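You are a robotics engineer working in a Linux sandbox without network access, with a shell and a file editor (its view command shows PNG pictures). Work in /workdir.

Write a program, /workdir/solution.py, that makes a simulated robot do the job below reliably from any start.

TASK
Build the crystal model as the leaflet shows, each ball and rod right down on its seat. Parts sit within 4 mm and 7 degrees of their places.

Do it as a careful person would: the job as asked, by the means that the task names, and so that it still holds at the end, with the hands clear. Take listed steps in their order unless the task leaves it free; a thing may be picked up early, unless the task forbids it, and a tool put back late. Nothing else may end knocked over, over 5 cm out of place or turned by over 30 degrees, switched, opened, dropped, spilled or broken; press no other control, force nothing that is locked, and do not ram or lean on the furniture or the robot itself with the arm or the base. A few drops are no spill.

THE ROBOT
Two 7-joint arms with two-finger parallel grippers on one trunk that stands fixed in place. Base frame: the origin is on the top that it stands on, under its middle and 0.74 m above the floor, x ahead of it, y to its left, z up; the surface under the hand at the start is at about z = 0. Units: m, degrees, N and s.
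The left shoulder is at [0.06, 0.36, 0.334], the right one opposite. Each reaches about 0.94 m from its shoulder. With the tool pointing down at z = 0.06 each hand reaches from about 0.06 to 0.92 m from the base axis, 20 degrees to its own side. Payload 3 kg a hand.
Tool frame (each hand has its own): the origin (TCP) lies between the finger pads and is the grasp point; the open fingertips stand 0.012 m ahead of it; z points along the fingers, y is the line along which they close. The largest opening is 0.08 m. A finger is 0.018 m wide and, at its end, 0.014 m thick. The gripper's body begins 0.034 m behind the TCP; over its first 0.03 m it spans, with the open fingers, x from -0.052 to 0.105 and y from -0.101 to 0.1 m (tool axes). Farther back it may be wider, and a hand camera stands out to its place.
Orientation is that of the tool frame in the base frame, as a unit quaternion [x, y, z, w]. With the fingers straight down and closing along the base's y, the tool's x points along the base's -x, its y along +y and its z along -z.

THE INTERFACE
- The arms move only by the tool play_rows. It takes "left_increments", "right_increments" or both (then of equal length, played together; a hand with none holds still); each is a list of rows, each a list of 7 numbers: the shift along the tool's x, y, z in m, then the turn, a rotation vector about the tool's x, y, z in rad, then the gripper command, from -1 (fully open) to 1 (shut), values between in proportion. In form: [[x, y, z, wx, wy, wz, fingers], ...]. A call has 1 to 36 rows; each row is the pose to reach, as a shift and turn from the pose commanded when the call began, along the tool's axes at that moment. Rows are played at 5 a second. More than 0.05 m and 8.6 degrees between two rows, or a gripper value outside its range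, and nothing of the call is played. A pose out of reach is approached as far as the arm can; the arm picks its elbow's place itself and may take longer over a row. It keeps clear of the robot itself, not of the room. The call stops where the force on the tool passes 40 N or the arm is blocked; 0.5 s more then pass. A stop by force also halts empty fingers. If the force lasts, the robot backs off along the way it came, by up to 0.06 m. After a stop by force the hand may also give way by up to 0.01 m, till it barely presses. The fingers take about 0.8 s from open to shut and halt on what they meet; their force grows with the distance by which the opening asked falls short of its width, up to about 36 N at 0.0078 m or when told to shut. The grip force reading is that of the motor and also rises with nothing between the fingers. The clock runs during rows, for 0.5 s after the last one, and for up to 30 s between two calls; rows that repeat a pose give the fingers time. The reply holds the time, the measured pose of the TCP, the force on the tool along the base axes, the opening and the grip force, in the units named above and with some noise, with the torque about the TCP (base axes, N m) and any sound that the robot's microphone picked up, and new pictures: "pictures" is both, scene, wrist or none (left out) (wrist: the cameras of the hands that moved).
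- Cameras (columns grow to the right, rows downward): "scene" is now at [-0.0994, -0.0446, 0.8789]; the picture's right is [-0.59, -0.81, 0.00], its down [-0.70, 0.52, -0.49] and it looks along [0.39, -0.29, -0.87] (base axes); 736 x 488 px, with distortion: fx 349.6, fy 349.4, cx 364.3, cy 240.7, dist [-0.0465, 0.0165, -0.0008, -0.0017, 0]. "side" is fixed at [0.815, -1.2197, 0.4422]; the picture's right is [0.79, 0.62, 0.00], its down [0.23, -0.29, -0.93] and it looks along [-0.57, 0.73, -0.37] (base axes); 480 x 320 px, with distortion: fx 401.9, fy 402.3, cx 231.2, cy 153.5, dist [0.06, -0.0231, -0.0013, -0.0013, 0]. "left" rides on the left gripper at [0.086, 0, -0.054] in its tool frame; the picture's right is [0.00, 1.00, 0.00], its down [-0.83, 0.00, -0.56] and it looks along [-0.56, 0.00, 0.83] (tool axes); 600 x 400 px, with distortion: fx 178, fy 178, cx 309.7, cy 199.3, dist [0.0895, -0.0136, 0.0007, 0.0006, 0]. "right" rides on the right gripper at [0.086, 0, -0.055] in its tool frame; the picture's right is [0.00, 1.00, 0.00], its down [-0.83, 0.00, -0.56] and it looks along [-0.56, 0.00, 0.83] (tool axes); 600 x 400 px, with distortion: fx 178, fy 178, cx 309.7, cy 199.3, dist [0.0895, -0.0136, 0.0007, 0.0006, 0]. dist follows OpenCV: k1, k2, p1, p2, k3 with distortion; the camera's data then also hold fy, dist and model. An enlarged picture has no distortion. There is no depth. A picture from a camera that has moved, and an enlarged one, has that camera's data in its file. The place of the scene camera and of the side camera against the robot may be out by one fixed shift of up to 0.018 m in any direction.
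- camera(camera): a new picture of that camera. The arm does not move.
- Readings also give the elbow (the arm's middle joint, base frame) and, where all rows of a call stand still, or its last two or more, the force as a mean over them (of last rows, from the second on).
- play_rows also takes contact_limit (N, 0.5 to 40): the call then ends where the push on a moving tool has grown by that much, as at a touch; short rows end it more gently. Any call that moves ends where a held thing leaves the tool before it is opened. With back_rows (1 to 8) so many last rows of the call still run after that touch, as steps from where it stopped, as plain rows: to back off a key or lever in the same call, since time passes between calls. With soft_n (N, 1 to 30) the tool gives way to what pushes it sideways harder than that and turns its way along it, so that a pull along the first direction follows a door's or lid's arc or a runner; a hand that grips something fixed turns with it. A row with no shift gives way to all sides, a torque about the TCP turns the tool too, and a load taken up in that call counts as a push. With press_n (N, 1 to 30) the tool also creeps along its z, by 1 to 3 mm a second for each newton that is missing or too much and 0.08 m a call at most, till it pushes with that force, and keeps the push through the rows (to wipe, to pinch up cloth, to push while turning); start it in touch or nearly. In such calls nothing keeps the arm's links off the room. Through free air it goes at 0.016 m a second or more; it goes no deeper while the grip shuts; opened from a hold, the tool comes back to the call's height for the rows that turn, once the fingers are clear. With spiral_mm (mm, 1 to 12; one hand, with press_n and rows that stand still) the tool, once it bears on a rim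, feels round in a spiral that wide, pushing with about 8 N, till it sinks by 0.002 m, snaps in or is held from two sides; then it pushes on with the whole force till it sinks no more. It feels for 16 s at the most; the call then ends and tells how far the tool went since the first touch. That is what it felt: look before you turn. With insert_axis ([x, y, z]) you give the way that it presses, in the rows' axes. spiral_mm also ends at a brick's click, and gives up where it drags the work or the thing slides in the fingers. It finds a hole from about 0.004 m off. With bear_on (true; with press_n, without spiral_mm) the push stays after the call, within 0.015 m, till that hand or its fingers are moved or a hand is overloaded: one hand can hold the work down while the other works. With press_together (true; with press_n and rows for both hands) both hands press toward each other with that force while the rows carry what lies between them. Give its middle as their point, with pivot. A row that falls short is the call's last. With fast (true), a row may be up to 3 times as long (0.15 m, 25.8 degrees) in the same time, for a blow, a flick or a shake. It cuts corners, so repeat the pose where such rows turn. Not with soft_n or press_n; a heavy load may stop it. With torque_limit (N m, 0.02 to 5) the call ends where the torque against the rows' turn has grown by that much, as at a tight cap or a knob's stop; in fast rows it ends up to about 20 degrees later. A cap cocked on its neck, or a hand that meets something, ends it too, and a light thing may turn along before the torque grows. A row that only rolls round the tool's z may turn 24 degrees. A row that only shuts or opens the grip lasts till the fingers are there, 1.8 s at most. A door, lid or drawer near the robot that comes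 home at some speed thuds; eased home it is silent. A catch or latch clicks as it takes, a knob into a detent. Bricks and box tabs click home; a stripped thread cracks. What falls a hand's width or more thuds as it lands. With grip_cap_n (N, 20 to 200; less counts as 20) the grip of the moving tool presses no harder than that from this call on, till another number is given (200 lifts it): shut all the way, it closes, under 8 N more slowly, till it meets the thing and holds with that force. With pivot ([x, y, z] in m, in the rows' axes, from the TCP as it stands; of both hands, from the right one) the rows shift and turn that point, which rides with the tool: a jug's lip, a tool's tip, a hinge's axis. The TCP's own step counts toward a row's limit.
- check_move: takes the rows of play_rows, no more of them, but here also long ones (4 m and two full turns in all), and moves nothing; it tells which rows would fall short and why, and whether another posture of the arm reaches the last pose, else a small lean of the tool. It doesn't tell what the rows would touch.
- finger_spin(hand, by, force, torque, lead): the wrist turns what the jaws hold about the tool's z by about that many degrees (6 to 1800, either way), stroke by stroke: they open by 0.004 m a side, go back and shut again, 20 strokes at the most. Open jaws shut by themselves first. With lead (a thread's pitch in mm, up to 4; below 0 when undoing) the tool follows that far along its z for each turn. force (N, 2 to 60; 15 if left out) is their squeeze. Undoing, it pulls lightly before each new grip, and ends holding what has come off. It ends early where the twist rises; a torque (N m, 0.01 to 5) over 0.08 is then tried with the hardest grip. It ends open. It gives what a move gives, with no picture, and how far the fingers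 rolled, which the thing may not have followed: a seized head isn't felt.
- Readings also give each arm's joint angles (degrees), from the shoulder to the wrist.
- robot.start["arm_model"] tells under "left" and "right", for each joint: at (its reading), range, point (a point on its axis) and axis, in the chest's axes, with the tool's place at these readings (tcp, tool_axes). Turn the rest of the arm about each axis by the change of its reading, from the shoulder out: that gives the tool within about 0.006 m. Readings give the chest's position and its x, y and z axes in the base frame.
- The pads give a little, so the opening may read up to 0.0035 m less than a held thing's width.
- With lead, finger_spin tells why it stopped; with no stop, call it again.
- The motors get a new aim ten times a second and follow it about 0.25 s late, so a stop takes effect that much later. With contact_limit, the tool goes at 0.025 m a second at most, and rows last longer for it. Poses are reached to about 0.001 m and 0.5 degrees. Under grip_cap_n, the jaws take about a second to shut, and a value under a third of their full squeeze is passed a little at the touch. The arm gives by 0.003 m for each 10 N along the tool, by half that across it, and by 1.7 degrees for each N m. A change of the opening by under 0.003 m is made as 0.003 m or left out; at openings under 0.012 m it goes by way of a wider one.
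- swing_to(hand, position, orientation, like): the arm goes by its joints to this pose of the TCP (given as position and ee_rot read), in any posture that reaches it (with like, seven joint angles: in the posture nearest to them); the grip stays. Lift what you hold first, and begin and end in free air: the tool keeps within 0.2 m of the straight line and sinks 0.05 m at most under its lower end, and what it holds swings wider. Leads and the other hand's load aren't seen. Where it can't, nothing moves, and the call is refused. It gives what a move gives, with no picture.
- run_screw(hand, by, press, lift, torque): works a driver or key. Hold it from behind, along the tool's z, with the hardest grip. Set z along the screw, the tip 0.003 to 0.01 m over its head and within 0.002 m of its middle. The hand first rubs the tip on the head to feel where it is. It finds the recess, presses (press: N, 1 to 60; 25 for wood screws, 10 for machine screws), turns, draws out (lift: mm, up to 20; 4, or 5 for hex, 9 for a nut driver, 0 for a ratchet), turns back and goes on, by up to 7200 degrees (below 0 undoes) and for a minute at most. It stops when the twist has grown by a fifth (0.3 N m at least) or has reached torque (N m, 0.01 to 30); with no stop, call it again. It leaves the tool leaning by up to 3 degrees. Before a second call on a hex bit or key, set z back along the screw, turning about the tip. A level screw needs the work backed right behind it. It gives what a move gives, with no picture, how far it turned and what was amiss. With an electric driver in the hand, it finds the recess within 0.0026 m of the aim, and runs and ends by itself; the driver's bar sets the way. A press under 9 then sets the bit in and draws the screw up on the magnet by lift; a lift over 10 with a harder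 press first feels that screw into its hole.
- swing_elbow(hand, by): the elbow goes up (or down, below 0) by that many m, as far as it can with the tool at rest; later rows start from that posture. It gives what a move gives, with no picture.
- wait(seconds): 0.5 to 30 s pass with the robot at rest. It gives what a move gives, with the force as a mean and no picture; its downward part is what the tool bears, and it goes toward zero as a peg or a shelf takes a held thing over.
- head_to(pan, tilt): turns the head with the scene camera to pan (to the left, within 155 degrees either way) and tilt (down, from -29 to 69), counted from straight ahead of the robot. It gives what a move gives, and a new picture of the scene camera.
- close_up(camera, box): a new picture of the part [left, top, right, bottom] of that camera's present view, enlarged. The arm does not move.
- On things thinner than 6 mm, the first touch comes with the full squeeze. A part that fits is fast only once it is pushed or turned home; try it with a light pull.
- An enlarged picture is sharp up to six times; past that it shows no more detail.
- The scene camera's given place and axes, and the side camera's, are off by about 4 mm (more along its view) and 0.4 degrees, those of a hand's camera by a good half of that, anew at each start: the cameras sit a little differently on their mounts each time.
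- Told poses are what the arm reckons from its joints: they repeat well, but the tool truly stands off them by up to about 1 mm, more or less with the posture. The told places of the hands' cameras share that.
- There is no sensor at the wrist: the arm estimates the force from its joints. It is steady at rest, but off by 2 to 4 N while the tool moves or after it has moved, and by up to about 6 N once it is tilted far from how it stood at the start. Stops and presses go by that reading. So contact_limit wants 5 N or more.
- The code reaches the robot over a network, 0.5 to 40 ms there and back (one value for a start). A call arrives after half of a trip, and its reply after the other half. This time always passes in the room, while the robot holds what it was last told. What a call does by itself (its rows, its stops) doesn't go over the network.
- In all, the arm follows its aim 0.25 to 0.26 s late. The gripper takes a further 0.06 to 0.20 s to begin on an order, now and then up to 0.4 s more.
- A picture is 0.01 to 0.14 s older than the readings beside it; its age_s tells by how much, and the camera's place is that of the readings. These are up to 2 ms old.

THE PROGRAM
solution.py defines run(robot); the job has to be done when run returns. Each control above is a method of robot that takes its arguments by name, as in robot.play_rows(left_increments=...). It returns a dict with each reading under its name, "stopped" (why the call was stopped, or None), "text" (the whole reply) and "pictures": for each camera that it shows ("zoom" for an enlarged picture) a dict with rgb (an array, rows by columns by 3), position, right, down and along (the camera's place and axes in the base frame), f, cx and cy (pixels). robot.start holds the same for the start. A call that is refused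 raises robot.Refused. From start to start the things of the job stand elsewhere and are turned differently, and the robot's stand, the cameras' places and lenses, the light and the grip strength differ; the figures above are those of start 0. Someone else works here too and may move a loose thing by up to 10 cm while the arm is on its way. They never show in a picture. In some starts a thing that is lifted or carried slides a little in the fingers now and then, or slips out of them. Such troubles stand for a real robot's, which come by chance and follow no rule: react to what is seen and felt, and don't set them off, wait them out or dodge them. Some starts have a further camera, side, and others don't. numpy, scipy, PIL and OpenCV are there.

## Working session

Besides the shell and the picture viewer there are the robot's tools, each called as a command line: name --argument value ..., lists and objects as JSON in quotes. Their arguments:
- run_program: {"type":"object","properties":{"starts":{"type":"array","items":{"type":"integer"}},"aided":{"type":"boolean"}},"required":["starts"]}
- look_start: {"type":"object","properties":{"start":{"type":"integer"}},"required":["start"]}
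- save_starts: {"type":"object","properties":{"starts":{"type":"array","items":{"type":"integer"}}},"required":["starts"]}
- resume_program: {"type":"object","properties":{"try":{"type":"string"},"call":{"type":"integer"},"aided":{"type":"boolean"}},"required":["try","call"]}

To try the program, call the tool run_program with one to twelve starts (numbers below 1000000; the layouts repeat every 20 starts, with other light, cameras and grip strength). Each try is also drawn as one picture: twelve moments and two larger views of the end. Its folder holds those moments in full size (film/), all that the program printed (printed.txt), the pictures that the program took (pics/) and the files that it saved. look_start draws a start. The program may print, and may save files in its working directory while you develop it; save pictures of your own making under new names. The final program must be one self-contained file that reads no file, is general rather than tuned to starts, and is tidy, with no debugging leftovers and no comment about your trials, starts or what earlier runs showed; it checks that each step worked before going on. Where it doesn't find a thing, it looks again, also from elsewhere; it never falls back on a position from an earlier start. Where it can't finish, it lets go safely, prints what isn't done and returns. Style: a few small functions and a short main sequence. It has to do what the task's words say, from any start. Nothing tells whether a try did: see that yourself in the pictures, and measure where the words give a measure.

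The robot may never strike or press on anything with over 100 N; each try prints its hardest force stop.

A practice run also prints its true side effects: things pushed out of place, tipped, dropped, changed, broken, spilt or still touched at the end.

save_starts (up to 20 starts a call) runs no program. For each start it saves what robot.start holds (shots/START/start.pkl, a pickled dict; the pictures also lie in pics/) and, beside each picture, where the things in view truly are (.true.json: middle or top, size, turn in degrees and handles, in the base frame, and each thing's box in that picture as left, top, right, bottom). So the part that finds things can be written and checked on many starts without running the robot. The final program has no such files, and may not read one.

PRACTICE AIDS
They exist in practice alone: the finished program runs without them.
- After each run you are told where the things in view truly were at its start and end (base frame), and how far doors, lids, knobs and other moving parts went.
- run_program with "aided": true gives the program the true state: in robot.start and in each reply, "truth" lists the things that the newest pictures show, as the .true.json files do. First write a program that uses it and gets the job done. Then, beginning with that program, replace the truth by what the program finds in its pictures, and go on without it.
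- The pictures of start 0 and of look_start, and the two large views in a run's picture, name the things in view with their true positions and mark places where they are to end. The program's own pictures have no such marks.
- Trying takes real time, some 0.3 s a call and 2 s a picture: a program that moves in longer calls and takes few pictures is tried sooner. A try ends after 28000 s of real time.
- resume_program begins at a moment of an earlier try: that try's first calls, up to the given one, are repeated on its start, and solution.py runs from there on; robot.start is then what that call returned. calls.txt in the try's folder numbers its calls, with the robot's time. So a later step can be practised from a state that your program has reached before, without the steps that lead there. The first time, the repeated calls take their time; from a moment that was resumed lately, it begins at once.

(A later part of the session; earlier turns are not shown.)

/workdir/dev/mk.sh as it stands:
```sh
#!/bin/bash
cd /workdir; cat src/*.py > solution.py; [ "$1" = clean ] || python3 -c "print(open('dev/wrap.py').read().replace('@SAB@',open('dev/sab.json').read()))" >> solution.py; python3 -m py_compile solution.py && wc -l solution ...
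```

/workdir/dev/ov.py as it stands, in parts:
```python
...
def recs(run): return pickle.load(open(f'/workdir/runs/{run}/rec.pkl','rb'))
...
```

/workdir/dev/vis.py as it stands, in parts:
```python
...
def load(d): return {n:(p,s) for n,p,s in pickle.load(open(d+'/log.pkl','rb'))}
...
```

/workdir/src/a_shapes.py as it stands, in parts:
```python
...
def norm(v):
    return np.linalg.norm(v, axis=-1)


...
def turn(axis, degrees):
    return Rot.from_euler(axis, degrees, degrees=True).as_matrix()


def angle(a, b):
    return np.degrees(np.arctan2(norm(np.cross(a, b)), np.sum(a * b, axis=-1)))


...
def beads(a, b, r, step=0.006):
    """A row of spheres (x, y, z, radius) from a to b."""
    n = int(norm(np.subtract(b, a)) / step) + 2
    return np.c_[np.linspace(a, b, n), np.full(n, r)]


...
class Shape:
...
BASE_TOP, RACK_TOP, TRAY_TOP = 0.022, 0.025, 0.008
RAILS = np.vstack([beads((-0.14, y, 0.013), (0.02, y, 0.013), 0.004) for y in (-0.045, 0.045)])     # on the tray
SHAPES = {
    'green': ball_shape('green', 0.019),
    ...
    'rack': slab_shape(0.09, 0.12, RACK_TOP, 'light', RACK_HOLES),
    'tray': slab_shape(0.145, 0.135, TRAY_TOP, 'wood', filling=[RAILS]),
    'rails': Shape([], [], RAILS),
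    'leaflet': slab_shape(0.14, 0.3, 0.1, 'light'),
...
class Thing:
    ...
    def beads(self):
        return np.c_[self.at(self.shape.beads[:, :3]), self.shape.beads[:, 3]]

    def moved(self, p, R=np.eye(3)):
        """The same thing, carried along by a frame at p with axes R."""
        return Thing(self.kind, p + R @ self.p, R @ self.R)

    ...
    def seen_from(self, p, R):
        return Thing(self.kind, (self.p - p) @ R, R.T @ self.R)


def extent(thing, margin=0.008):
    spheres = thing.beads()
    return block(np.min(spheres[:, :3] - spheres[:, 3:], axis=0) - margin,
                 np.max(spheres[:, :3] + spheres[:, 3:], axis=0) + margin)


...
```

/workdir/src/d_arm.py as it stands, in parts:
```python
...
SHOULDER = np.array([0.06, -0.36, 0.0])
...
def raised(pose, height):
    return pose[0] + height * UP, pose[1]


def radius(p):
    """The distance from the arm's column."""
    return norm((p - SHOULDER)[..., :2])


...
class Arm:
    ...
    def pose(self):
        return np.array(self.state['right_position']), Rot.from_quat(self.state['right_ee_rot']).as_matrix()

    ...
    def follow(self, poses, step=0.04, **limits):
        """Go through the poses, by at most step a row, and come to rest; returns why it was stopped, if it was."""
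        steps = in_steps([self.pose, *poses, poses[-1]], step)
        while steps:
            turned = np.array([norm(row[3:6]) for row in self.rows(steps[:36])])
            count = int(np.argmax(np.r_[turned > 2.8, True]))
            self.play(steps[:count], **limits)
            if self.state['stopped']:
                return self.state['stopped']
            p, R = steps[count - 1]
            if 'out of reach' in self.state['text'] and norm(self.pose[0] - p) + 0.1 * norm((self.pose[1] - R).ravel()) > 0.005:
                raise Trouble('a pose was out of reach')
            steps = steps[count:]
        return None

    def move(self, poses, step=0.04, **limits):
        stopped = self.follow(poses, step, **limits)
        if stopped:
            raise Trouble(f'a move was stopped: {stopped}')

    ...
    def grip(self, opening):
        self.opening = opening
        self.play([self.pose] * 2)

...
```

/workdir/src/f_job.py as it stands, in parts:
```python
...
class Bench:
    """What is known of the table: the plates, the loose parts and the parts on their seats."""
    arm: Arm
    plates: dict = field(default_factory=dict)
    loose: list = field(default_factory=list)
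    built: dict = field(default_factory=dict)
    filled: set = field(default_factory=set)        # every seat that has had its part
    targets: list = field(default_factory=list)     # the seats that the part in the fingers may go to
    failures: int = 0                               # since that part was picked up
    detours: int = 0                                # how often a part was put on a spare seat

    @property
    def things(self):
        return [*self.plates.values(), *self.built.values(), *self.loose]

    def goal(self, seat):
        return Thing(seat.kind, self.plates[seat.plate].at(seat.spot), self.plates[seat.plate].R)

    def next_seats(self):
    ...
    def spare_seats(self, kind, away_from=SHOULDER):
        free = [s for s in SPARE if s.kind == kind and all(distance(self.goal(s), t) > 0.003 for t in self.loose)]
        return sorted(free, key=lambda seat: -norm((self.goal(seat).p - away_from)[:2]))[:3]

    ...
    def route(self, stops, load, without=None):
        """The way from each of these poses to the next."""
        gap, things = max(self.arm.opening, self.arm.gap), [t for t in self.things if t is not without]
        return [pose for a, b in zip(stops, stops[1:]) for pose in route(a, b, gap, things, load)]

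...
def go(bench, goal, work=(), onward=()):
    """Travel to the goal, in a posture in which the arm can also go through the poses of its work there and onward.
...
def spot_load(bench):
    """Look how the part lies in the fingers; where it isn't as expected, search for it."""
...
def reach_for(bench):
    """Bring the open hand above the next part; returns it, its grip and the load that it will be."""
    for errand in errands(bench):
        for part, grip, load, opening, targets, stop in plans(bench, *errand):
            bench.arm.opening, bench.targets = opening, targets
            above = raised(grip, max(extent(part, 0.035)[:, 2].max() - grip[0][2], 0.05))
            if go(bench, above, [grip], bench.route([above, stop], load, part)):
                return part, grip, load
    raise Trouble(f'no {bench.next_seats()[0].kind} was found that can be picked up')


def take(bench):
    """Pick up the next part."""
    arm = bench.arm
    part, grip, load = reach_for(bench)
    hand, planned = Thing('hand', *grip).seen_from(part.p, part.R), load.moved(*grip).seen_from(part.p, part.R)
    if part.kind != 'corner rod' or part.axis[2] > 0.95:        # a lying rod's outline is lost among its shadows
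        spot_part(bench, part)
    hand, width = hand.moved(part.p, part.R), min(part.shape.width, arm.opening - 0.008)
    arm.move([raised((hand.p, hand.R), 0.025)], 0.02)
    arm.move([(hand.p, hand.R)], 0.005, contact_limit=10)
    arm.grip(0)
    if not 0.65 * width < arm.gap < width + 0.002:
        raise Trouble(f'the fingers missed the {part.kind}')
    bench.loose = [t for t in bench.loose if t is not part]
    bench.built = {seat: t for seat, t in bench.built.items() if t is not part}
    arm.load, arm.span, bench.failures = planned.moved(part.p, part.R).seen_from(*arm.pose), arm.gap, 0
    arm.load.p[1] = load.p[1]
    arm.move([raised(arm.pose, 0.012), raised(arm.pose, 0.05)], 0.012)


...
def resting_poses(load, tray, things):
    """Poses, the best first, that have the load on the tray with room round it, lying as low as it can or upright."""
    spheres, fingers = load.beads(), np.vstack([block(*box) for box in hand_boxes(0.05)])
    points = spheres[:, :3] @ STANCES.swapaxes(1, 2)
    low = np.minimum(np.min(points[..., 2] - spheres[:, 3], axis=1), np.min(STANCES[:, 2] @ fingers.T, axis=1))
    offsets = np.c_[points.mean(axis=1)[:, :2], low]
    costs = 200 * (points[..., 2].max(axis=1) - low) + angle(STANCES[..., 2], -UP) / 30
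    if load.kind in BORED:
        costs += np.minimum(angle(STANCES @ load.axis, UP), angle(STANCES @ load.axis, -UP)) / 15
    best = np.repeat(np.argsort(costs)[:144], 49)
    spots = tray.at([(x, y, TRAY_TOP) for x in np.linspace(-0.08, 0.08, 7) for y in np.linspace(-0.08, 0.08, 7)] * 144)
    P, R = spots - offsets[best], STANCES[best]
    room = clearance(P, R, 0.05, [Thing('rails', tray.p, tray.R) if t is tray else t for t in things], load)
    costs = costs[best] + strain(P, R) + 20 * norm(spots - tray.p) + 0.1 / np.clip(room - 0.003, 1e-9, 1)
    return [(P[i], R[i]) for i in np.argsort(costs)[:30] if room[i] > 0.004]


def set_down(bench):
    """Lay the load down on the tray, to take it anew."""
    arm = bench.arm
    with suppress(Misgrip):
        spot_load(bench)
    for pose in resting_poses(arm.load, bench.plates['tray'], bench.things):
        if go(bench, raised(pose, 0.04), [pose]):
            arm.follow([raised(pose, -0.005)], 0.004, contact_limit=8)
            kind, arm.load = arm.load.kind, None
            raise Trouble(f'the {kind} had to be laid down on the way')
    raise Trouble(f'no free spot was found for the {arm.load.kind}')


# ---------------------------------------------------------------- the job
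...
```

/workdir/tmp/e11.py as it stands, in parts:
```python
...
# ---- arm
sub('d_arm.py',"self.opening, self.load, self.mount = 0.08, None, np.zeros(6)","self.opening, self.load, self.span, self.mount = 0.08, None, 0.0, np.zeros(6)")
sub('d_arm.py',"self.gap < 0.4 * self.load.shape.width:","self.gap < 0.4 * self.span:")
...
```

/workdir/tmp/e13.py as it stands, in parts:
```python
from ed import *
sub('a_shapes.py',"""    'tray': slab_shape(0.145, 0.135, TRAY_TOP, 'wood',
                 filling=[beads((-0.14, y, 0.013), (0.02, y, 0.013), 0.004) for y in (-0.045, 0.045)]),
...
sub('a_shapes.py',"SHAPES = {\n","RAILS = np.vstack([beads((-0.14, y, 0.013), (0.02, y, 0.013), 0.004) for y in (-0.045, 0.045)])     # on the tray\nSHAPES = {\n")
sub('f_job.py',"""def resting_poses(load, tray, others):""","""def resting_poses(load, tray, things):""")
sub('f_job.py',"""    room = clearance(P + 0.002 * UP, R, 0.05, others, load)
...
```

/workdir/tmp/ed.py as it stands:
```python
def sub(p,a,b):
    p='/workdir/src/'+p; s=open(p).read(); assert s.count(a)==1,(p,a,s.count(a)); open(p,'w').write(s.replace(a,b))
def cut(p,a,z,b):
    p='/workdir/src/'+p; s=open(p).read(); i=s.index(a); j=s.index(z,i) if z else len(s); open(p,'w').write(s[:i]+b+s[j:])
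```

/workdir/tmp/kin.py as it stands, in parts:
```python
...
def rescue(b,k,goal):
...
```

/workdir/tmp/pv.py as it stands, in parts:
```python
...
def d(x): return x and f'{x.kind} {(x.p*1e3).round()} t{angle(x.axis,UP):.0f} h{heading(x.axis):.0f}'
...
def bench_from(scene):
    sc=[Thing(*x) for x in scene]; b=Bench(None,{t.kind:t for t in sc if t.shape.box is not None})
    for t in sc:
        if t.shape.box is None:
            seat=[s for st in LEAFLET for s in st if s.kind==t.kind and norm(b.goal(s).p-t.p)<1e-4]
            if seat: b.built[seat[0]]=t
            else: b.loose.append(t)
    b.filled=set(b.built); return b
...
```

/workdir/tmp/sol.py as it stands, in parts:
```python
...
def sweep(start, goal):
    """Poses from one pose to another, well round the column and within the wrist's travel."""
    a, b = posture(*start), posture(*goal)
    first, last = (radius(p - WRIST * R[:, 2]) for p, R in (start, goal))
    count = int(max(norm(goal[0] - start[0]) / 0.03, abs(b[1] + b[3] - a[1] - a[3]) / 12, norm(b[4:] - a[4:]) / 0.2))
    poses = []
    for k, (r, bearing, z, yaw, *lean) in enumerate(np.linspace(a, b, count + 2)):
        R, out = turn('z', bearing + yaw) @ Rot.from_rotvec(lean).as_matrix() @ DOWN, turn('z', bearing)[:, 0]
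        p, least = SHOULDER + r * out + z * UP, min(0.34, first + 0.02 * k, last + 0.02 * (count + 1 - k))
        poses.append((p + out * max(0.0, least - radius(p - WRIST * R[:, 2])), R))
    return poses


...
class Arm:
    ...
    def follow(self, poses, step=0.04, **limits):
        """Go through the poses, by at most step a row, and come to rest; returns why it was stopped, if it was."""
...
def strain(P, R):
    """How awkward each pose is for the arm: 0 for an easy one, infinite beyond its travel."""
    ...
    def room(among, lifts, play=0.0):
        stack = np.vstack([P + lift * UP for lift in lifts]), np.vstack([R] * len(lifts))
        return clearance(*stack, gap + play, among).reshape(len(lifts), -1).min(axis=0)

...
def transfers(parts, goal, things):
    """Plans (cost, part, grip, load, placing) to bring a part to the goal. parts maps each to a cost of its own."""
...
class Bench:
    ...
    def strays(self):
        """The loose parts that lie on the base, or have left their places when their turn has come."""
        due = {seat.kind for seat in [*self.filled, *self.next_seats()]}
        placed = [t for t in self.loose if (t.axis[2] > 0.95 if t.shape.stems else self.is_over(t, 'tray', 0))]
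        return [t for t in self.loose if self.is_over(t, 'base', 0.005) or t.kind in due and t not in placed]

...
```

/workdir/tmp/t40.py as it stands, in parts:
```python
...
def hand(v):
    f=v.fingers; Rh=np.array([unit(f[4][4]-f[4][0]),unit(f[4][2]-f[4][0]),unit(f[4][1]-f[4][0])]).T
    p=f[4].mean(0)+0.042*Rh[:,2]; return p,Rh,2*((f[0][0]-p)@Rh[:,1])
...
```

```bash
cd /workdir; awk -F'[][]' '{split($2,a," "); if (a[1]>=262 && a[1]<=356) print}' runs/025_start129/log.txt | cut -c1-150 | sed 's/ F \[.*//' | head -90
```

```text
[ 264  360.7]   play 27  (370.1 -352.2 153.1) err (-0.8 -0.3 0.2)
[ 266  360.7] #93 spot_part stemmed ball share 0.74 d (-0.9 2.8 1.7) rot [-0.1  0.1 -0.1] tilt 0.1 
[ 267  361.9]   play 3  (370.2 -348.6 128.8) err (0.2 0.5 -0.0)
[ 268  363.7]   play 6 10 (370.4 -349.3 103.9) err (0.4 -0.2 0.1)
[ 269  365.5]   play 2  (370.4 -349.3 103.9) err (0.0 0.0 0.0)
[ 270  367.2]   play 6  (369.9 -349.2 153.8) err (-0.5 0.1 -0.1) tip (-0.5 0.2 -0.1)
[ 270  367.2] TOOK stemmed ball cpu 2.6 posture [ 0.31  2.    0.15 97.83  0.   -0.73  0.  ] load (-0.1 0.0 3.2) tilt -42 roll 0 
[ 272  367.2] #94 spot_load stemmed ball share 0.94 d (-0.3 -0.2 -1.1) rot [-0.3  1.4  0.3] tilt 1.5 
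[ 272  367.2] #95 spot_load stemmed ball share 0.93 d (-0.3 -0.2 -1.0) rot [-0.3  1.4  0.3] tilt 1.5 
[ 274  372.8]   play 22  (232.2 -500.5 163.1) err (0.3 -0.3 0.3) tip (0.3 -1.1 0.3)
[ 276  372.8] #96 spot_load stemmed ball share 0.89 d (0.0 0.4 0.4) rot [-0.1 -0.4 -0. ] tilt 0.1 
[ 276  372.8] #97 spot_load stemmed ball share 0.89 d (0.0 0.4 0.4) rot [-0.1 -0.4 -0. ] tilt 0.1 
[ 278  372.8] #98 spot_seat base share 0.68 d (-0.1 1.0 1.1) rot [ 0.   0.  -0.1] tilt 0.0 
[ 278  372.8] #99 spot_seat* base share 1.00 d (-0.0 0.0 0.0) rot [0. 0. 0.] tilt 0.0 
[ 279  375.4]   play 8 14 (232.5 -499.3 136.2) err (0.4 0.1 -0.1) tip (0.5 0.3 -0.1)
[ 281  375.4] #100 spot_load stemmed ball share 0.89 d (0.2 0.1 -0.2) rot [ 0.   0.1 -0.1] tilt 0.2 
[ 281  375.4] #101 spot_load stemmed ball share 0.89 d (0.2 0.1 -0.2) rot [ 0.   0.1 -0.1] tilt 0.2 
[ 283  375.4] #102 spot_seat base share 0.54 d (-0.0 -0.1 0.2) rot [ 0.  0. -0.] tilt 0.0 
[ 283  375.4] #103 spot_seat* base share 1.00 d (-0.1 -0.4 0.0) rot [0. 0. 0.] tilt 0.0 
[ 284  377.1]   play 3 14 (231.8 -499.3 127.4) err (-0.4 0.4 -0.1) tip (-0.7 0.7 -0.1)
[ 285  378.2]   play 10 12 (231.7 -499.4 124.7) err (-0.5 0.3 22.2) tip (-0.7 0.8 22.2)
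[ 285  378.2]   short 12.2
[ 286  379.7]   play 5  (232.6 -499.9 149.5) err (0.4 -0.2 -0.0) tip (0.8 -0.7 -0.0)
[ 288  379.7] #104 spot_load stemmed ball share 0.88 d (-0.2 -0.1 -0.1) rot [-0.1 -0.9 -0. ] tilt 0.7 
[ 288  379.7] #105 spot_load stemmed ball share 0.88 d (-0.2 -0.1 -0.1) rot [-0.1 -0.9 -0. ] tilt 0.7 
[ 290  379.7] #106 spot_seat base share 0.66 d (0.3 0.3 -0.1) rot [0. 0. 0.] tilt 0.0 
[ 290  379.7] #107 spot_seat* base share 1.00 d (-0.0 -0.0 0.0) rot [0. 0. 0.] tilt 0.0 
[ 291  381.8]   play 5 14 (231.8 -500.8 136.7) err (-0.2 0.1 0.4) tip (-0.5 0.8 0.4)
[ 293  381.8] #108 spot_load stemmed ball share 0.89 d (0.1 -0.0 -0.2) rot [ 0. -0. -0.] tilt 0.4 
[ 293  381.8] #109 spot_load stemmed ball share 0.88 d (0.2 -0.0 -0.2) rot [ 0.  -0.1 -0.1] tilt 0.4 
[ 295  381.8] #110 spot_seat base share 0.54 d (0.2 0.5 0.2) rot [ 0.   0.  -0.1] tilt 0.0 
[ 295  381.8] #111 spot_seat* base share 0.85 d (-0.1 -0.6 0.0) rot [0. 0. 0.] tilt 0.0 
[ 296  383.8]   play 4 14 (231.6 -500.7 127.1) err (-0.5 0.0 -0.4) tip (-0.4 -0.8 -0.4)
[ 297  385.0]   play 10 12 (232.0 -501.1 124.9) err (-0.1 -0.4 22.4) tip (-0.0 -1.2 22.4)
[ 297  385.0]   short 12.4
[ 298  386.5]   play 5  (231.7 -500.8 149.4) err (-0.4 -0.1 -0.1) tip (-0.2 0.1 -0.1)
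[ 300  386.5] #112 spot_load stemmed ball share 0.90 d (-0.5 -0.3 -0.1) rot [-0.3 -0.2  0.2] tilt 0.5 
[ 300  386.5] #113 spot_load stemmed ball share 0.90 d (-0.5 -0.3 -0.1) rot [-0.3 -0.2  0.2] tilt 0.5 
[ 302  386.5] #114 spot_seat base share 0.67 d (0.1 0.1 0.0) rot [0.  0.  0.1] tilt 0.0 
[ 302  386.5] #115 spot_seat* base share 1.00 d (-0.0 0.0 0.0) rot [0. 0. 0.] tilt 0.0 
[ 303  388.5]   play 5 14 (232.7 -497.3 136.1) err (0.4 0.6 -0.1) tip (0.4 1.1 -0.1)
[ 305  388.5] #116 spot_load stemmed ball share 0.91 d (0.2 0.3 0.0) rot [ 0.1  0.2 -0.1] tilt 0.1 
[ 305  388.5] #117 spot_load stemmed ball share 0.91 d (0.2 0.3 0.0) rot [ 0.1  0.2 -0.1] tilt 0.1 
[ 307  388.5] #118 spot_seat base share 0.50 d (-0.1 0.6 -0.4) rot [ 0.  0. -0.] tilt 0.0 
[ 307  388.5] #119 spot_seat* base share 1.00 d (-0.1 -0.6 0.0) rot [0. 0. 0.] tilt 0.0 
[ 308  390.4]   play 4 14 (232.1 -498.0 127.4) err (-0.2 -0.2 0.4) tip (-0.1 -0.1 0.4)
[ 309  391.7]   play 10 12 (232.2 -499.0 124.4) err (-0.1 -1.2 22.4) tip (0.2 -1.3 22.4)
[ 309  391.7]   short 12.4
[ 310  393.3]   play 5  (232.0 -496.7 148.8) err (-0.3 1.1 -0.2) tip (-0.7 0.7 -0.2)
[ 312  393.3] #120 spot_load stemmed ball share 0.89 d (-0.1 -0.3 -0.0) rot [-0.4 -0.8  0.3] tilt 0.9 
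[ 312  393.3] #121 spot_load stemmed ball share 0.90 d (-0.1 -0.3 -0.0) rot [-0.4 -0.8  0.3] tilt 0.9 
[ 314  393.3] #122 spot_seat base share 0.68 d (0.1 -0.1 0.1) rot [0. 0. 0.] tilt 0.0 
[ 314  393.3] #123 spot_seat* base share 1.00 d (-0.1 0.0 0.0) rot [0. 0. 0.] tilt 0.0 
[ 315  395.4]   play 5 14 (232.0 -502.6 135.8) err (0.7 -0.3 -0.2) tip (0.2 -0.0 -0.2)
[ 317  395.4] #124 spot_load stemmed ball share 0.88 d (0.0 0.3 0.0) rot [ 0.  -0.4 -0.1] tilt 0.5 
[ 317  395.4] #125 spot_load stemmed ball share 0.89 d (-0.0 0.3 0.0) rot [ 0.  -0.4 -0.1] tilt 0.5 
[ 319  395.4] #126 spot_seat base share 0.59 d (0.1 0.6 0.0) rot [ 0.   0.  -0.1] tilt 0.0 
[ 319  395.4] #127 spot_seat* base share 0.64 d (-0.2 -0.6 0.0) rot [0. 0. 0.] tilt 0.0 
[ 320  397.2]   play 4 14 (231.8 -502.2 127.6) err (0.3 0.1 0.5) tip (0.8 0.5 0.6)
[ 321  398.5]   play 10 12 (231.1 -501.8 124.0) err (-0.4 0.5 21.9) tip (-0.0 1.1 22.0)
[ 321  398.5]   short 11.9
[ 322  400.0]   play 5  (231.7 -502.4 149.2) err (0.2 -0.1 0.1) tip (-0.0 -0.3 0.1)
[ 324  400.0] #128 spot_load stemmed ball share 0.87 d (-0.0 -0.2 -0.0) rot [-0.2 -0.4  0.1] tilt 0.4 
[ 324  400.0] #129 spot_load stemmed ball share 0.87 d (-0.0 -0.2 -0.0) rot [-0.2 -0.4  0.1] tilt 0.4 
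[ 326  400.0] #130 spot_seat base share 0.58 d (0.2 0.4 -0.0) rot [0. 0. 0.] tilt 0.0 
[ 326  400.0] #131 spot_seat* base share 0.65 d (-0.1 -0.5 0.0) rot [0. 0. 0.] tilt 0.0 
[ 327  402.3]   play 6 14 (232.9 -496.5 136.0) err (0.4 -0.1 0.0) tip (0.6 -0.4 0.0)
[ 329  402.3] #132 spot_load stemmed ball share 0.89 d (0.4 0.0 -0.1) rot [ 0.  -0.  -0.1] tilt 0.2 
[ 329  402.3] #133 spot_load stemmed ball share 0.89 d (0.4 0.0 -0.1) rot [ 0.  -0.  -0.1] tilt 0.2 
[ 331  402.3] #134 spot_seat base share 0.54 d (0.2 0.5 -0.0) rot [0. 0. 0.] tilt 0.0 
[ 331  402.3] #135 spot_seat* base share 0.92 d (-0.0 -0.6 0.0) rot [0. 0. 0.] tilt 0.0 
[ 332  404.1]   play 4 14 (232.1 -495.8 127.2) err (-0.7 0.4 0.1) tip (-0.3 0.1 0.1)
[ 333  405.4]   play 10 12 (232.8 -496.5 124.5) err (0.0 -0.3 22.4) tip (0.3 -0.7 22.4)
[ 333  405.4]   short 12.4
[ 334  406.9]   play 5  (232.7 -495.8 149.1) err (-0.1 0.4 -0.0) tip (-0.4 0.7 -0.0)
[ 334  406.9] TROUBLE in put : the stemmed ball did not go onto its seat
[ 336  408.6]   play 6  (232.8 -495.9 209.1) err (0.1 -0.1 0.0) tip (0.1 -0.1 0.0)
[ 338  408.6] #136 spot_load stemmed ball share 0.91 d (-0.9 -0.1 0.0) rot [-0.1  0.1  0.1] tilt 0.4 
[ 338  408.6] #137 spot_load stemmed ball share 0.90 d (-0.9 -0.1 0.0) rot [-0.1  0.1  0.1] tilt 0.4 
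[ 340  411.2]   play 8  (231.9 -500.0 163.3) err (-0.1 -0.2 -0.2) tip (-0.2 -0.5 -0.2)
[ 342  411.2] #138 spot_load stemmed ball share 0.87 d (0.1 0.2 -0.0) rot [-0.1 -0.4  0. ] tilt 0.2 
[ 342  411.2] #139 spot_load stemmed ball share 0.88 d (0.1 0.2 -0.0) rot [-0.1 -0.4  0. ] tilt 0.2 
[ 344  411.2] #140 spot_seat base share 0.61 d (0.2 0.1 0.3) rot [0.  0.  0.1] tilt 0.0 
[ 344  411.2] #141 spot_seat* base share 1.00 d (-0.0 0.0 0.0) rot [0. 0. 0.] tilt 0.0 
[ 345  413.8]   play 8 14 (232.1 -499.3 136.2) err (-0.3 0.4 0.3) tip (-0.5 0.9 0.3)
[ 347  413.8] #142 spot_load stemmed ball share 0.90 d (0.5 -0.1 -0.1) rot [ 0.  -0.1 -0.1] tilt 0.4 
[ 347  413.8] #143 spot_load stemmed ball share 0.89 d (0.5 -0.1 -0.1) rot [ 0.  -0.1 -0.1] tilt 0.4 
[ 349  413.8] #144 spot_seat base share 0.55 d (-0.3 0.2 -0.1) rot [ 0.   0.  -0.1] tilt 0.0 
[ 349  413.8] #145 spot_seat* base share 0.96 d (-0.1 -0.6 0.0) rot [0. 0. 0.] tilt 0.0 
[ 350  415.6]   play 4 14 (232.4 -499.6 127.0) err (0.4 -0.1 -0.0) tip (0.5 -0.8 -0.0)
```

```bash
cd /workdir/tmp; cat ed.py; cat > e91.py <<'E'
from ed import *
sub('a_shapes.py',"""RAILS = np.vstack([beads((-0.14, y, 0.013), (0.02, y, 0.013), 0.004) for y in (-0.045, 0.045)])     # on the tray
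""","""RESTS = np.vstack([beads((-0.14, y, 0.013), (0.02, y, 0.013), 0.004) for y in (-0.045, 0.045)] +    # the tray's rails
                  [(x, 0.054 * k, 0.011, 0.003) for x in (0.06, 0.115) for k in range(-2, 3)])      # and its studs
""")
sub('a_shapes.py',"filling=[RAILS]","filling=[RESTS]")
sub('a_shapes.py',"'rails': Shape([], [], RAILS)","'rests': Shape([], [], RESTS)")
sub('f_job.py',"Thing('rails', tray.p, tray.R)","Thing('rests', tray.p, tray.R)")
sub('d_arm.py','''def radius(p):''','''def apart(a, b):
    """How far two poses differ, in place and turn together."""
    return norm(a[0] - b[0]) + 0.1 * norm((a[1] - b[1]).ravel())


def radius(p):''')
sub('d_arm.py','''            p, R = steps[count - 1]
            if 'out of reach' in self.state['text'] and norm(self.pose[0] - p) + 0.1 * norm((self.pose[1] - R).ravel()) > 0.005:
''','''            if 'out of reach' in self.state['text'] and apart(self.pose, steps[count - 1]) > 0.005:
''')
sub('f_job.py','''    failures: int = 0                               # since that part was picked up
''','''    failures: int = 0                               # since that part was picked up
    tried: list = field(default_factory=list)       # the grips that have failed since then
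''')
sub('f_job.py','''            bench.arm.opening, bench.targets = opening, targets
            above = raised(grip, max(extent(part, 0.035)[:, 2].max() - grip[0][2], 0.05))
            if go(bench, above, [grip], bench.route([above, stop], load, part)):
                return part, grip, load
    raise''','''            bench.arm.opening, bench.targets = opening, targets
            above = raised(grip, max(extent(part, 0.035)[:, 2].max() - grip[0][2], 0.05))
            untried = all(apart(grip, other) > 0.04 for other in bench.tried)
            if untried and go(bench, above, [grip], bench.route([above, stop], load, part)):
                return part, grip, load
    bench.tried = []
    raise''')
sub('f_job.py','''    arm.move([raised((hand.p, hand.R), 0.025)], 0.02)
''','''    bench.tried.append(grip)
    arm.move([raised((hand.p, hand.R), 0.025)], 0.02)
''')
sub('f_job.py','''    arm.load, arm.span, bench.failures = planned.moved(part.p, part.R).seen_from(*arm.pose), arm.gap, 0
''','''    bench.failures, bench.tried = 0, []
    arm.load, arm.span = planned.moved(part.p, part.R).seen_from(*arm.pose), arm.gap
''')
sub('f_job.py','''    costs = costs[best] + strain(P, R) + 20 * norm(spots - tray.p) + 0.1 / np.clip(room - 0.003, 1e-9, 1)
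''','''    costs = costs[best] + strain(P, R) + 20 * norm(spots - tray.p) + 0.1 / np.clip(room - 0.003, 1e-9, 1)
    if load.kind == 'stemmed ball':         # it is easily taken again only if its ball doesn't point at the robot
        costs += (angle(R @ load.axis, turn('z', 20) @ (tray.p - SHOULDER)) / 80) ** 4
''')
E
python3 e91.py; cd ..; bash dev/mk.sh clean; awk 'length>120{print FILENAME":"FNR": "length}' src/*.py; cat tmp/kin.py; cat tmp/pv.py | head -40
```

```text
def sub(p,a,b):
    p='/workdir/src/'+p; s=open(p).read(); assert s.count(a)==1,(p,a,s.count(a)); open(p,'w').write(s.replace(a,b))
def cut(p,a,z,b):
    p='/workdir/src/'+p; s=open(p).read(); i=s.index(a); j=s.index(z,i) if z else len(s); open(p,'w').write(s[:i]+b+s[j:])
1660 solution.py
src/b_vision.py:145: 121
src/b_vision.py:156: 121
src/c_find.py:36: 121
src/c_find.py:111: 127
src/c_find.py:154: 124
src/c_find.py:268: 124
src/d_arm.py:45: 123
src/d_arm.py:96: 122
src/e_plan.py:16: 127
src/e_plan.py:18: 125
src/e_plan.py:30: 121
src/e_plan.py:132: 128
src/e_plan.py:137: 121
src/f_job.py:128: 131
src/f_job.py:130: 124
src/f_job.py:218: 122
src/f_job.py:410: 121
src/f_job.py:520: 135
# kinematic stand-in for rescues
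import sys; sys.argv,_a=sys.argv[:1],sys.argv; sys.path.insert(0,'/workdir/tmp')
from t21 import *
from pv import *
sys.argv=_a
def spot_part(b,part): b.arm.robot.w=min(part.shape.width,b.arm.opening-.008)-.0012
sol.spot_part=spot_part
LOG=[]
_take=sol.take
class Done(Exception): pass
def take(b):
    if b.goal_(b): raise Done
    b.arm.robot.w=.009; built=len(b.built); _take(b); l=b.arm.load
    LOG.append(f"{'SNATCH' if not b.targets else 'UNSEAT' if len(b.built)<built else 'take'} {l.kind[:4]}@{(b.arm.pose[0]*1e3).round()[:2]}")
sol.take=take
_grip=sol.Arm.grip
_sd=sol.set_down
def set_down(b):
    l=b.arm.load
    try: _sd(b)
    except Trouble as e:
        if not b.arm.load:
            t=l.moved(*b.arm.pose); b.arm.robot.w=None; tray=b.plates['tray']
            if t.kind in BORED:
                if t.axis[2]<0: t.R=t.R@turn('x',180)
                if t.axis[2]>.87: t.R=np.eye(3)
                t.p[2]=.008+(.0165 if t.axis[2]>.99 else t.shape.radius)
            else:
                h=unit(t.axis*[1,1,0]); tilt={'stemmed ball':82,'centre rod':82,'corner rod':90}[t.kind]
                t.R=turn('z',heading(h))@turn('y',tilt); t.p[2]=.008+max(t.shape.radius,.005)
            b.loose.append(t); LOG.append(f'laid {(tray.local(t.p)*1e3).round()} t{angle(t.axis,UP):.0f} h{heading(t.axis):.0f}')
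        raise
sol.set_down=set_down
def rescue(b,k,goal):
    r=Fake(k); b.arm=Arm(r); b.failures=0; make_room(b.arm); b.arm.move(b.route([b.arm.pose,HUB],None)); LOG.clear(); t0=time.time()
    b.goal_=goal
    for a in range(14):
        try: build(b); break
        except Done: break
        except Trouble as e:
            if 'on the way' not in str(e): LOG.append(f'[{e}]')
            if 'picked up' in str(e): break
            b.failures+=1; back_off(b.arm)
        if b.failures>7: break
    return goal(b),f'cpu {time.time()-t0:.0f} '+'; '.join(LOG)
if __name__=='__main__':
  for i in map(int,sys.argv[1:]):
    k=KEYS[i]; b=bench_from(STUCK[k]); n=len(b.built)
    if k[0]==111: strays(b)[0].kind='stemmed ball'
    print(k,*rescue(b,k[0]%20,lambda b: len(b.built)>n and not b.strays()),flush=True)
import sys; sys.path.insert(0,'/workdir/dev')
from ov import *
def d(x): return x and f'{x.kind} {(x.p*1e3).round()} t{angle(x.axis,UP):.0f} h{heading(x.axis):.0f}'
def plan_view(things,extra=(),label=''):
    im=np.full((480,880,3),255,'u1'); P=lambda p:(int((p[1]+.88)*1000),int((p[0]-.06)*1000))
    for t in things:
        if t.shape.box is not None and t.kind!='leaflet': cv2.polylines(im,[np.array([P(q) for q in t.at(t.shape.marks[0][0])])],True,(0,0,0),1)
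        if t.kind=='leaflet': cv2.polylines(im,[np.array([P(q) for q in t.at(t.shape.marks[0][0])])],True,(0,128,255),1); continue
        for q in t.beads():
            if q[3]>0: cv2.circle(im,P(q),int(q[3]*1000),(0,0,255) if t in extra else (0,140,0) if q[2]<.07 else (200,0,0),2 if t in extra else 1)
    cv2.circle(im,P(SHOULDER),80,(128,128,128),1); cv2.putText(im,label,(10,30),0,1,(0,0,0),2)
    return im
def bench_from(scene):
    sc=[Thing(*x) for x in scene]; b=Bench(None,{t.kind:t for t in sc if t.shape.box is not None})
    for t in sc:
        if t.shape.box is None:
            seat=[s for st in LEAFLET for s in st if s.kind==t.kind and norm(b.goal(s).p-t.p)<1e-4]
            if seat: b.built[seat[0]]=t
            else: b.loose.append(t)
    b.filled=set(b.built); return b
def strays(b): return [t for t in b.loose if t.kind!='frame' and t.axis[2]<.9 and np.abs(b.plates['tray'].local(t.p)[:2]).max()>.14]
STUCK=pickle.load(open('/workdir/tmp/stuck.pkl','rb'))
KEYS=[(110,7,1),(111,7,1),(112,19,1),(113,7,1),(114,5,1),(115,6,1),(116,0,2),(119,7,1),(116,19,1)]
if __name__=='__main__':
    mont([plan_view(b.things,strays(b),str(k)) for k in KEYS for b in [bench_from(STUCK[k])]],3,w=600)
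```

```bash
cd /workdir; cat > tmp/t92.py <<'E'
import sys; _b=sys.argv; sys.argv=_b[:1]; sys.path.insert(0,'/workdir/tmp')
from kin import *
C=[(122,85),(123,86),(125,104),(126,95),(128,97),(128,182),(121,107)]
for k,i in C[int(_b[1])::2]:
    R=recs(f'025_start{k}')
    while R[i]['who']!='second': i+=1
    b=bench_from(R[i]['scene']); n=len(b.built)
    print(k,i,[d(x) for x in b.strays()],*rescue(b,k%20,lambda b: not b.strays()),flush=True)
E
(python3 tmp/t92.py 0 2>&1 | tail -5) & (python3 tmp/t92.py 1 2>&1 | tail -5); wait
```

```text
123 86 ['stemmed ball [ 245. -461.   38.] t84 h-161'] True cpu 85 SNATCH stem@[ 315. -437.]; laid [-9. 17. 27.] t82 h19; SNATCH stem@[ 292. -755.]; laid [85. 45. 27.] t82 h-51; SNATCH stem@[ 385. -693.]; laid [-11. -23.  27.] t82 h-31; SNATCH stem@[ 280. -768.]; laid [-11. -22.  27.] t82 h-29; SNATCH stem@[ 291. -774.]; laid [61. 10. 27.] t82 h-116; take stem@[ 385. -758.]
126 95 ['stemmed ball [ 282. -342.   43.] t83 h-167'] True cpu 15 SNATCH stem@[ 284. -342.]; laid [  52. -128.   25.] t82 h-88; take stem@[ 365. -898.]
128 182 ['stemmed ball [ 371. -463.   38.] t85 h-99'] True cpu 47 SNATCH stem@[ 370. -464.]; laid [  68. -125.   27.] t82 h-75; SNATCH stem@[ 436. -947.]; laid [  60. -127.   27.] t82 h-86; take stem@[ 426. -951.]
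Still running in the background as job /tmp/bash_jobs.1000/39aa933ff64a (pid 12896).
```

```bash
cd /workdir; J=/tmp/bash_jobs.1000/39aa933ff64a; cat $J/rc 2>/dev/null; cut -c1-420 $J/stdout; ps aux | grep t92 | grep -v grep | head; grep -c "RESTS\|tried" src/*.py
```

```text
0
123 86 ['stemmed ball [ 245. -461.   38.] t84 h-161'] True cpu 85 SNATCH stem@[ 315. -437.]; laid [-9. 17. 27.] t82 h19; SNATCH stem@[ 292. -755.]; laid [85. 45. 27.] t82 h-51; SNATCH stem@[ 385. -693.]; laid [-11. -23.  27.] t82 h-31; SNATCH stem@[ 280. -768.]; laid [-11. -22.  27.] t82 h-29; SNATCH stem@[ 291. -774.]; laid [61. 10. 27.] t82 h-116; take stem@[ 385. -758.]
126 95 ['stemmed ball [ 282. -342.   43.] t83 h-167'] True cpu 15 SNATCH stem@[ 284. -342.]; laid [  52. -128.   25.] t82 h-88; take stem@[ 365. -898.]
128 182 ['stemmed ball [ 371. -463.   38.] t85 h-99'] True cpu 47 SNATCH stem@[ 370. -464.]; laid [  68. -125.   27.] t82 h-75; SNATCH stem@[ 436. -947.]; laid [  60. -127.   27.] t82 h-86; take stem@[ 426. -951.]
122 85 ['stemmed ball [ 352. -463.   39.] t85 h-109'] True cpu 781 SNATCH stem@[ 352. -463.]; laid [  57. -128.   26.] t82 h-89; SNATCH stem@[ 392. -955.]; laid [  57. -128.   26.] t82 h-90; SNATCH stem@[ 392. -955.]; laid [  56. -128.   26.] t82 h-90; SNATCH stem@[ 391. -955.]; laid [  56. -128.   26.] t82 h-90; SNATCH stem@[ 391. -955.]; laid [  56. -128.   26.] t82 h-91; SNATCH stem@[ 391. -955.]; laid [  55. -128
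125 104 ['stemmed ball [ 272. -418.   37.] t74 h-159'] True cpu 6 SNATCH stem@[ 273. -418.]; laid [  61. -127.   27.] t82 h-80
128 97 ['stemmed ball [ 301. -521.   38.] t83 h-131'] True cpu 8 SNATCH stem@[ 303. -521.]; laid [  64. -126.   27.] t82 h-81
121 107 ['stemmed ball [ 264. -467.   40.] t81 h-139'] True cpu 108 SNATCH stem@[ 302. -433.]; laid [-20.  34.  25.] t82 h41; SNATCH stem@[ 210. -757.]; laid [-26. -39.  25.] t82 h-59; SNATCH stem@[ 208. -774.]; laid [-26. -39.  25.] t82 h-59; SNATCH stem@[ 208. -774.]; laid [-26. -39.  25.] t82 h-59; SNATCH stem@[ 208. -774.]; laid [  66. -126.   25.] t82 h-79; take stem@[ 313. -900.]
src/a_shapes.py:3
src/b_vision.py:0
src/c_find.py:0
src/d_arm.py:0
src/e_plan.py:0
src/f_job.py:6
```

```bash
cd /workdir/tmp; cat > e93.py <<'E'
from ed import *
sub('f_job.py','''    if load.kind == 'stemmed ball':         # it is easily taken again only if its ball doesn't point at the robot
        costs += (angle(R @ load.axis, turn('z', 20) @ (tray.p - SHOULDER)) / 80) ** 4
''','')
sub('f_job.py','''    return [(P[i], R[i]) for i in np.argsort(costs)[:30] if room[i] > 0.004]
''','''    poses = []
    for i in np.argsort(costs)[:600]:
        if room[i] > 0.004 and all(apart((P[i], R[i]), other) > 0.045 for other in poses):
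            poses.append((P[i], R[i]))
    return poses[:25]
''')
cut('f_job.py','def set_down(bench):','''            arm.follow([raised(pose, -0.005)]''','''def set_down(bench):
    """Lay the load down on the tray to take it anew, if possible so that it can be stood up from there."""
    def handy(pose):
        part, spare = arm.load.moved(*pose), bench.spare_seats(arm.load.kind)
        return not spare or transfers({part: 0}, bench.goal(spare[0]), bench.things + [part])

    arm = bench.arm
    with suppress(Misgrip):
        spot_load(bench)
    poses = resting_poses(arm.load, bench.plates['tray'], bench.things)
    for pose in itertools.chain(filter(handy, poses), poses):
        if go(bench, raised(pose, 0.04), [pose]):
''')
E
python3 e93.py; cd ..; bash dev/mk.sh clean; sed -i 's/for a in range(14)/for a in range(6)/' tmp/kin.py
(timeout 500 python3 tmp/t92.py 0 2>&1 | tail -5 | cut -c1-400) & (timeout 500 python3 tmp/t92.py 1 2>&1 | tail -5| cut -c1-400); wait
```

```text
1667 solution.py
122 85 ['stemmed ball [ 352. -463.   39.] t85 h-109'] True cpu 28 SNATCH stem@[ 352. -463.]; laid [41. 99. 26.] t82 h101; take stem@[ 390. -723.]
125 104 ['stemmed ball [ 272. -418.   37.] t74 h-159'] True cpu 9 SNATCH stem@[ 273. -418.]; laid [38. 98. 27.] t82 h110
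128 97 ['stemmed ball [ 301. -521.   38.] t83 h-131'] True cpu 15 SNATCH stem@[ 303. -521.]; laid [ 42. 100.  27.] t82 h99
121 107 ['stemmed ball [ 264. -467.   40.] t81 h-139'] True cpu 22 SNATCH stem@[ 302. -433.]; laid [-87.  34.  25.] t82 h131; take stem@[ 170. -730.]
123 86 ['stemmed ball [ 245. -461.   38.] t84 h-161'] True cpu 23 SNATCH stem@[ 315. -437.]; laid [-91.  30.  27.] t82 h139; take stem@[ 234. -733.]
126 95 ['stemmed ball [ 282. -342.   43.] t83 h-167'] True cpu 20 SNATCH stem@[ 284. -342.]; laid [ 24. 117.  25.] t82 h132; take stem@[ 319. -653.]
128 182 ['stemmed ball [ 371. -463.   38.] t85 h-99'] True cpu 35 SNATCH stem@[ 370. -464.]; laid [-98. -15.  27.] t82 h-165; take stem@[ 276. -826.]
```

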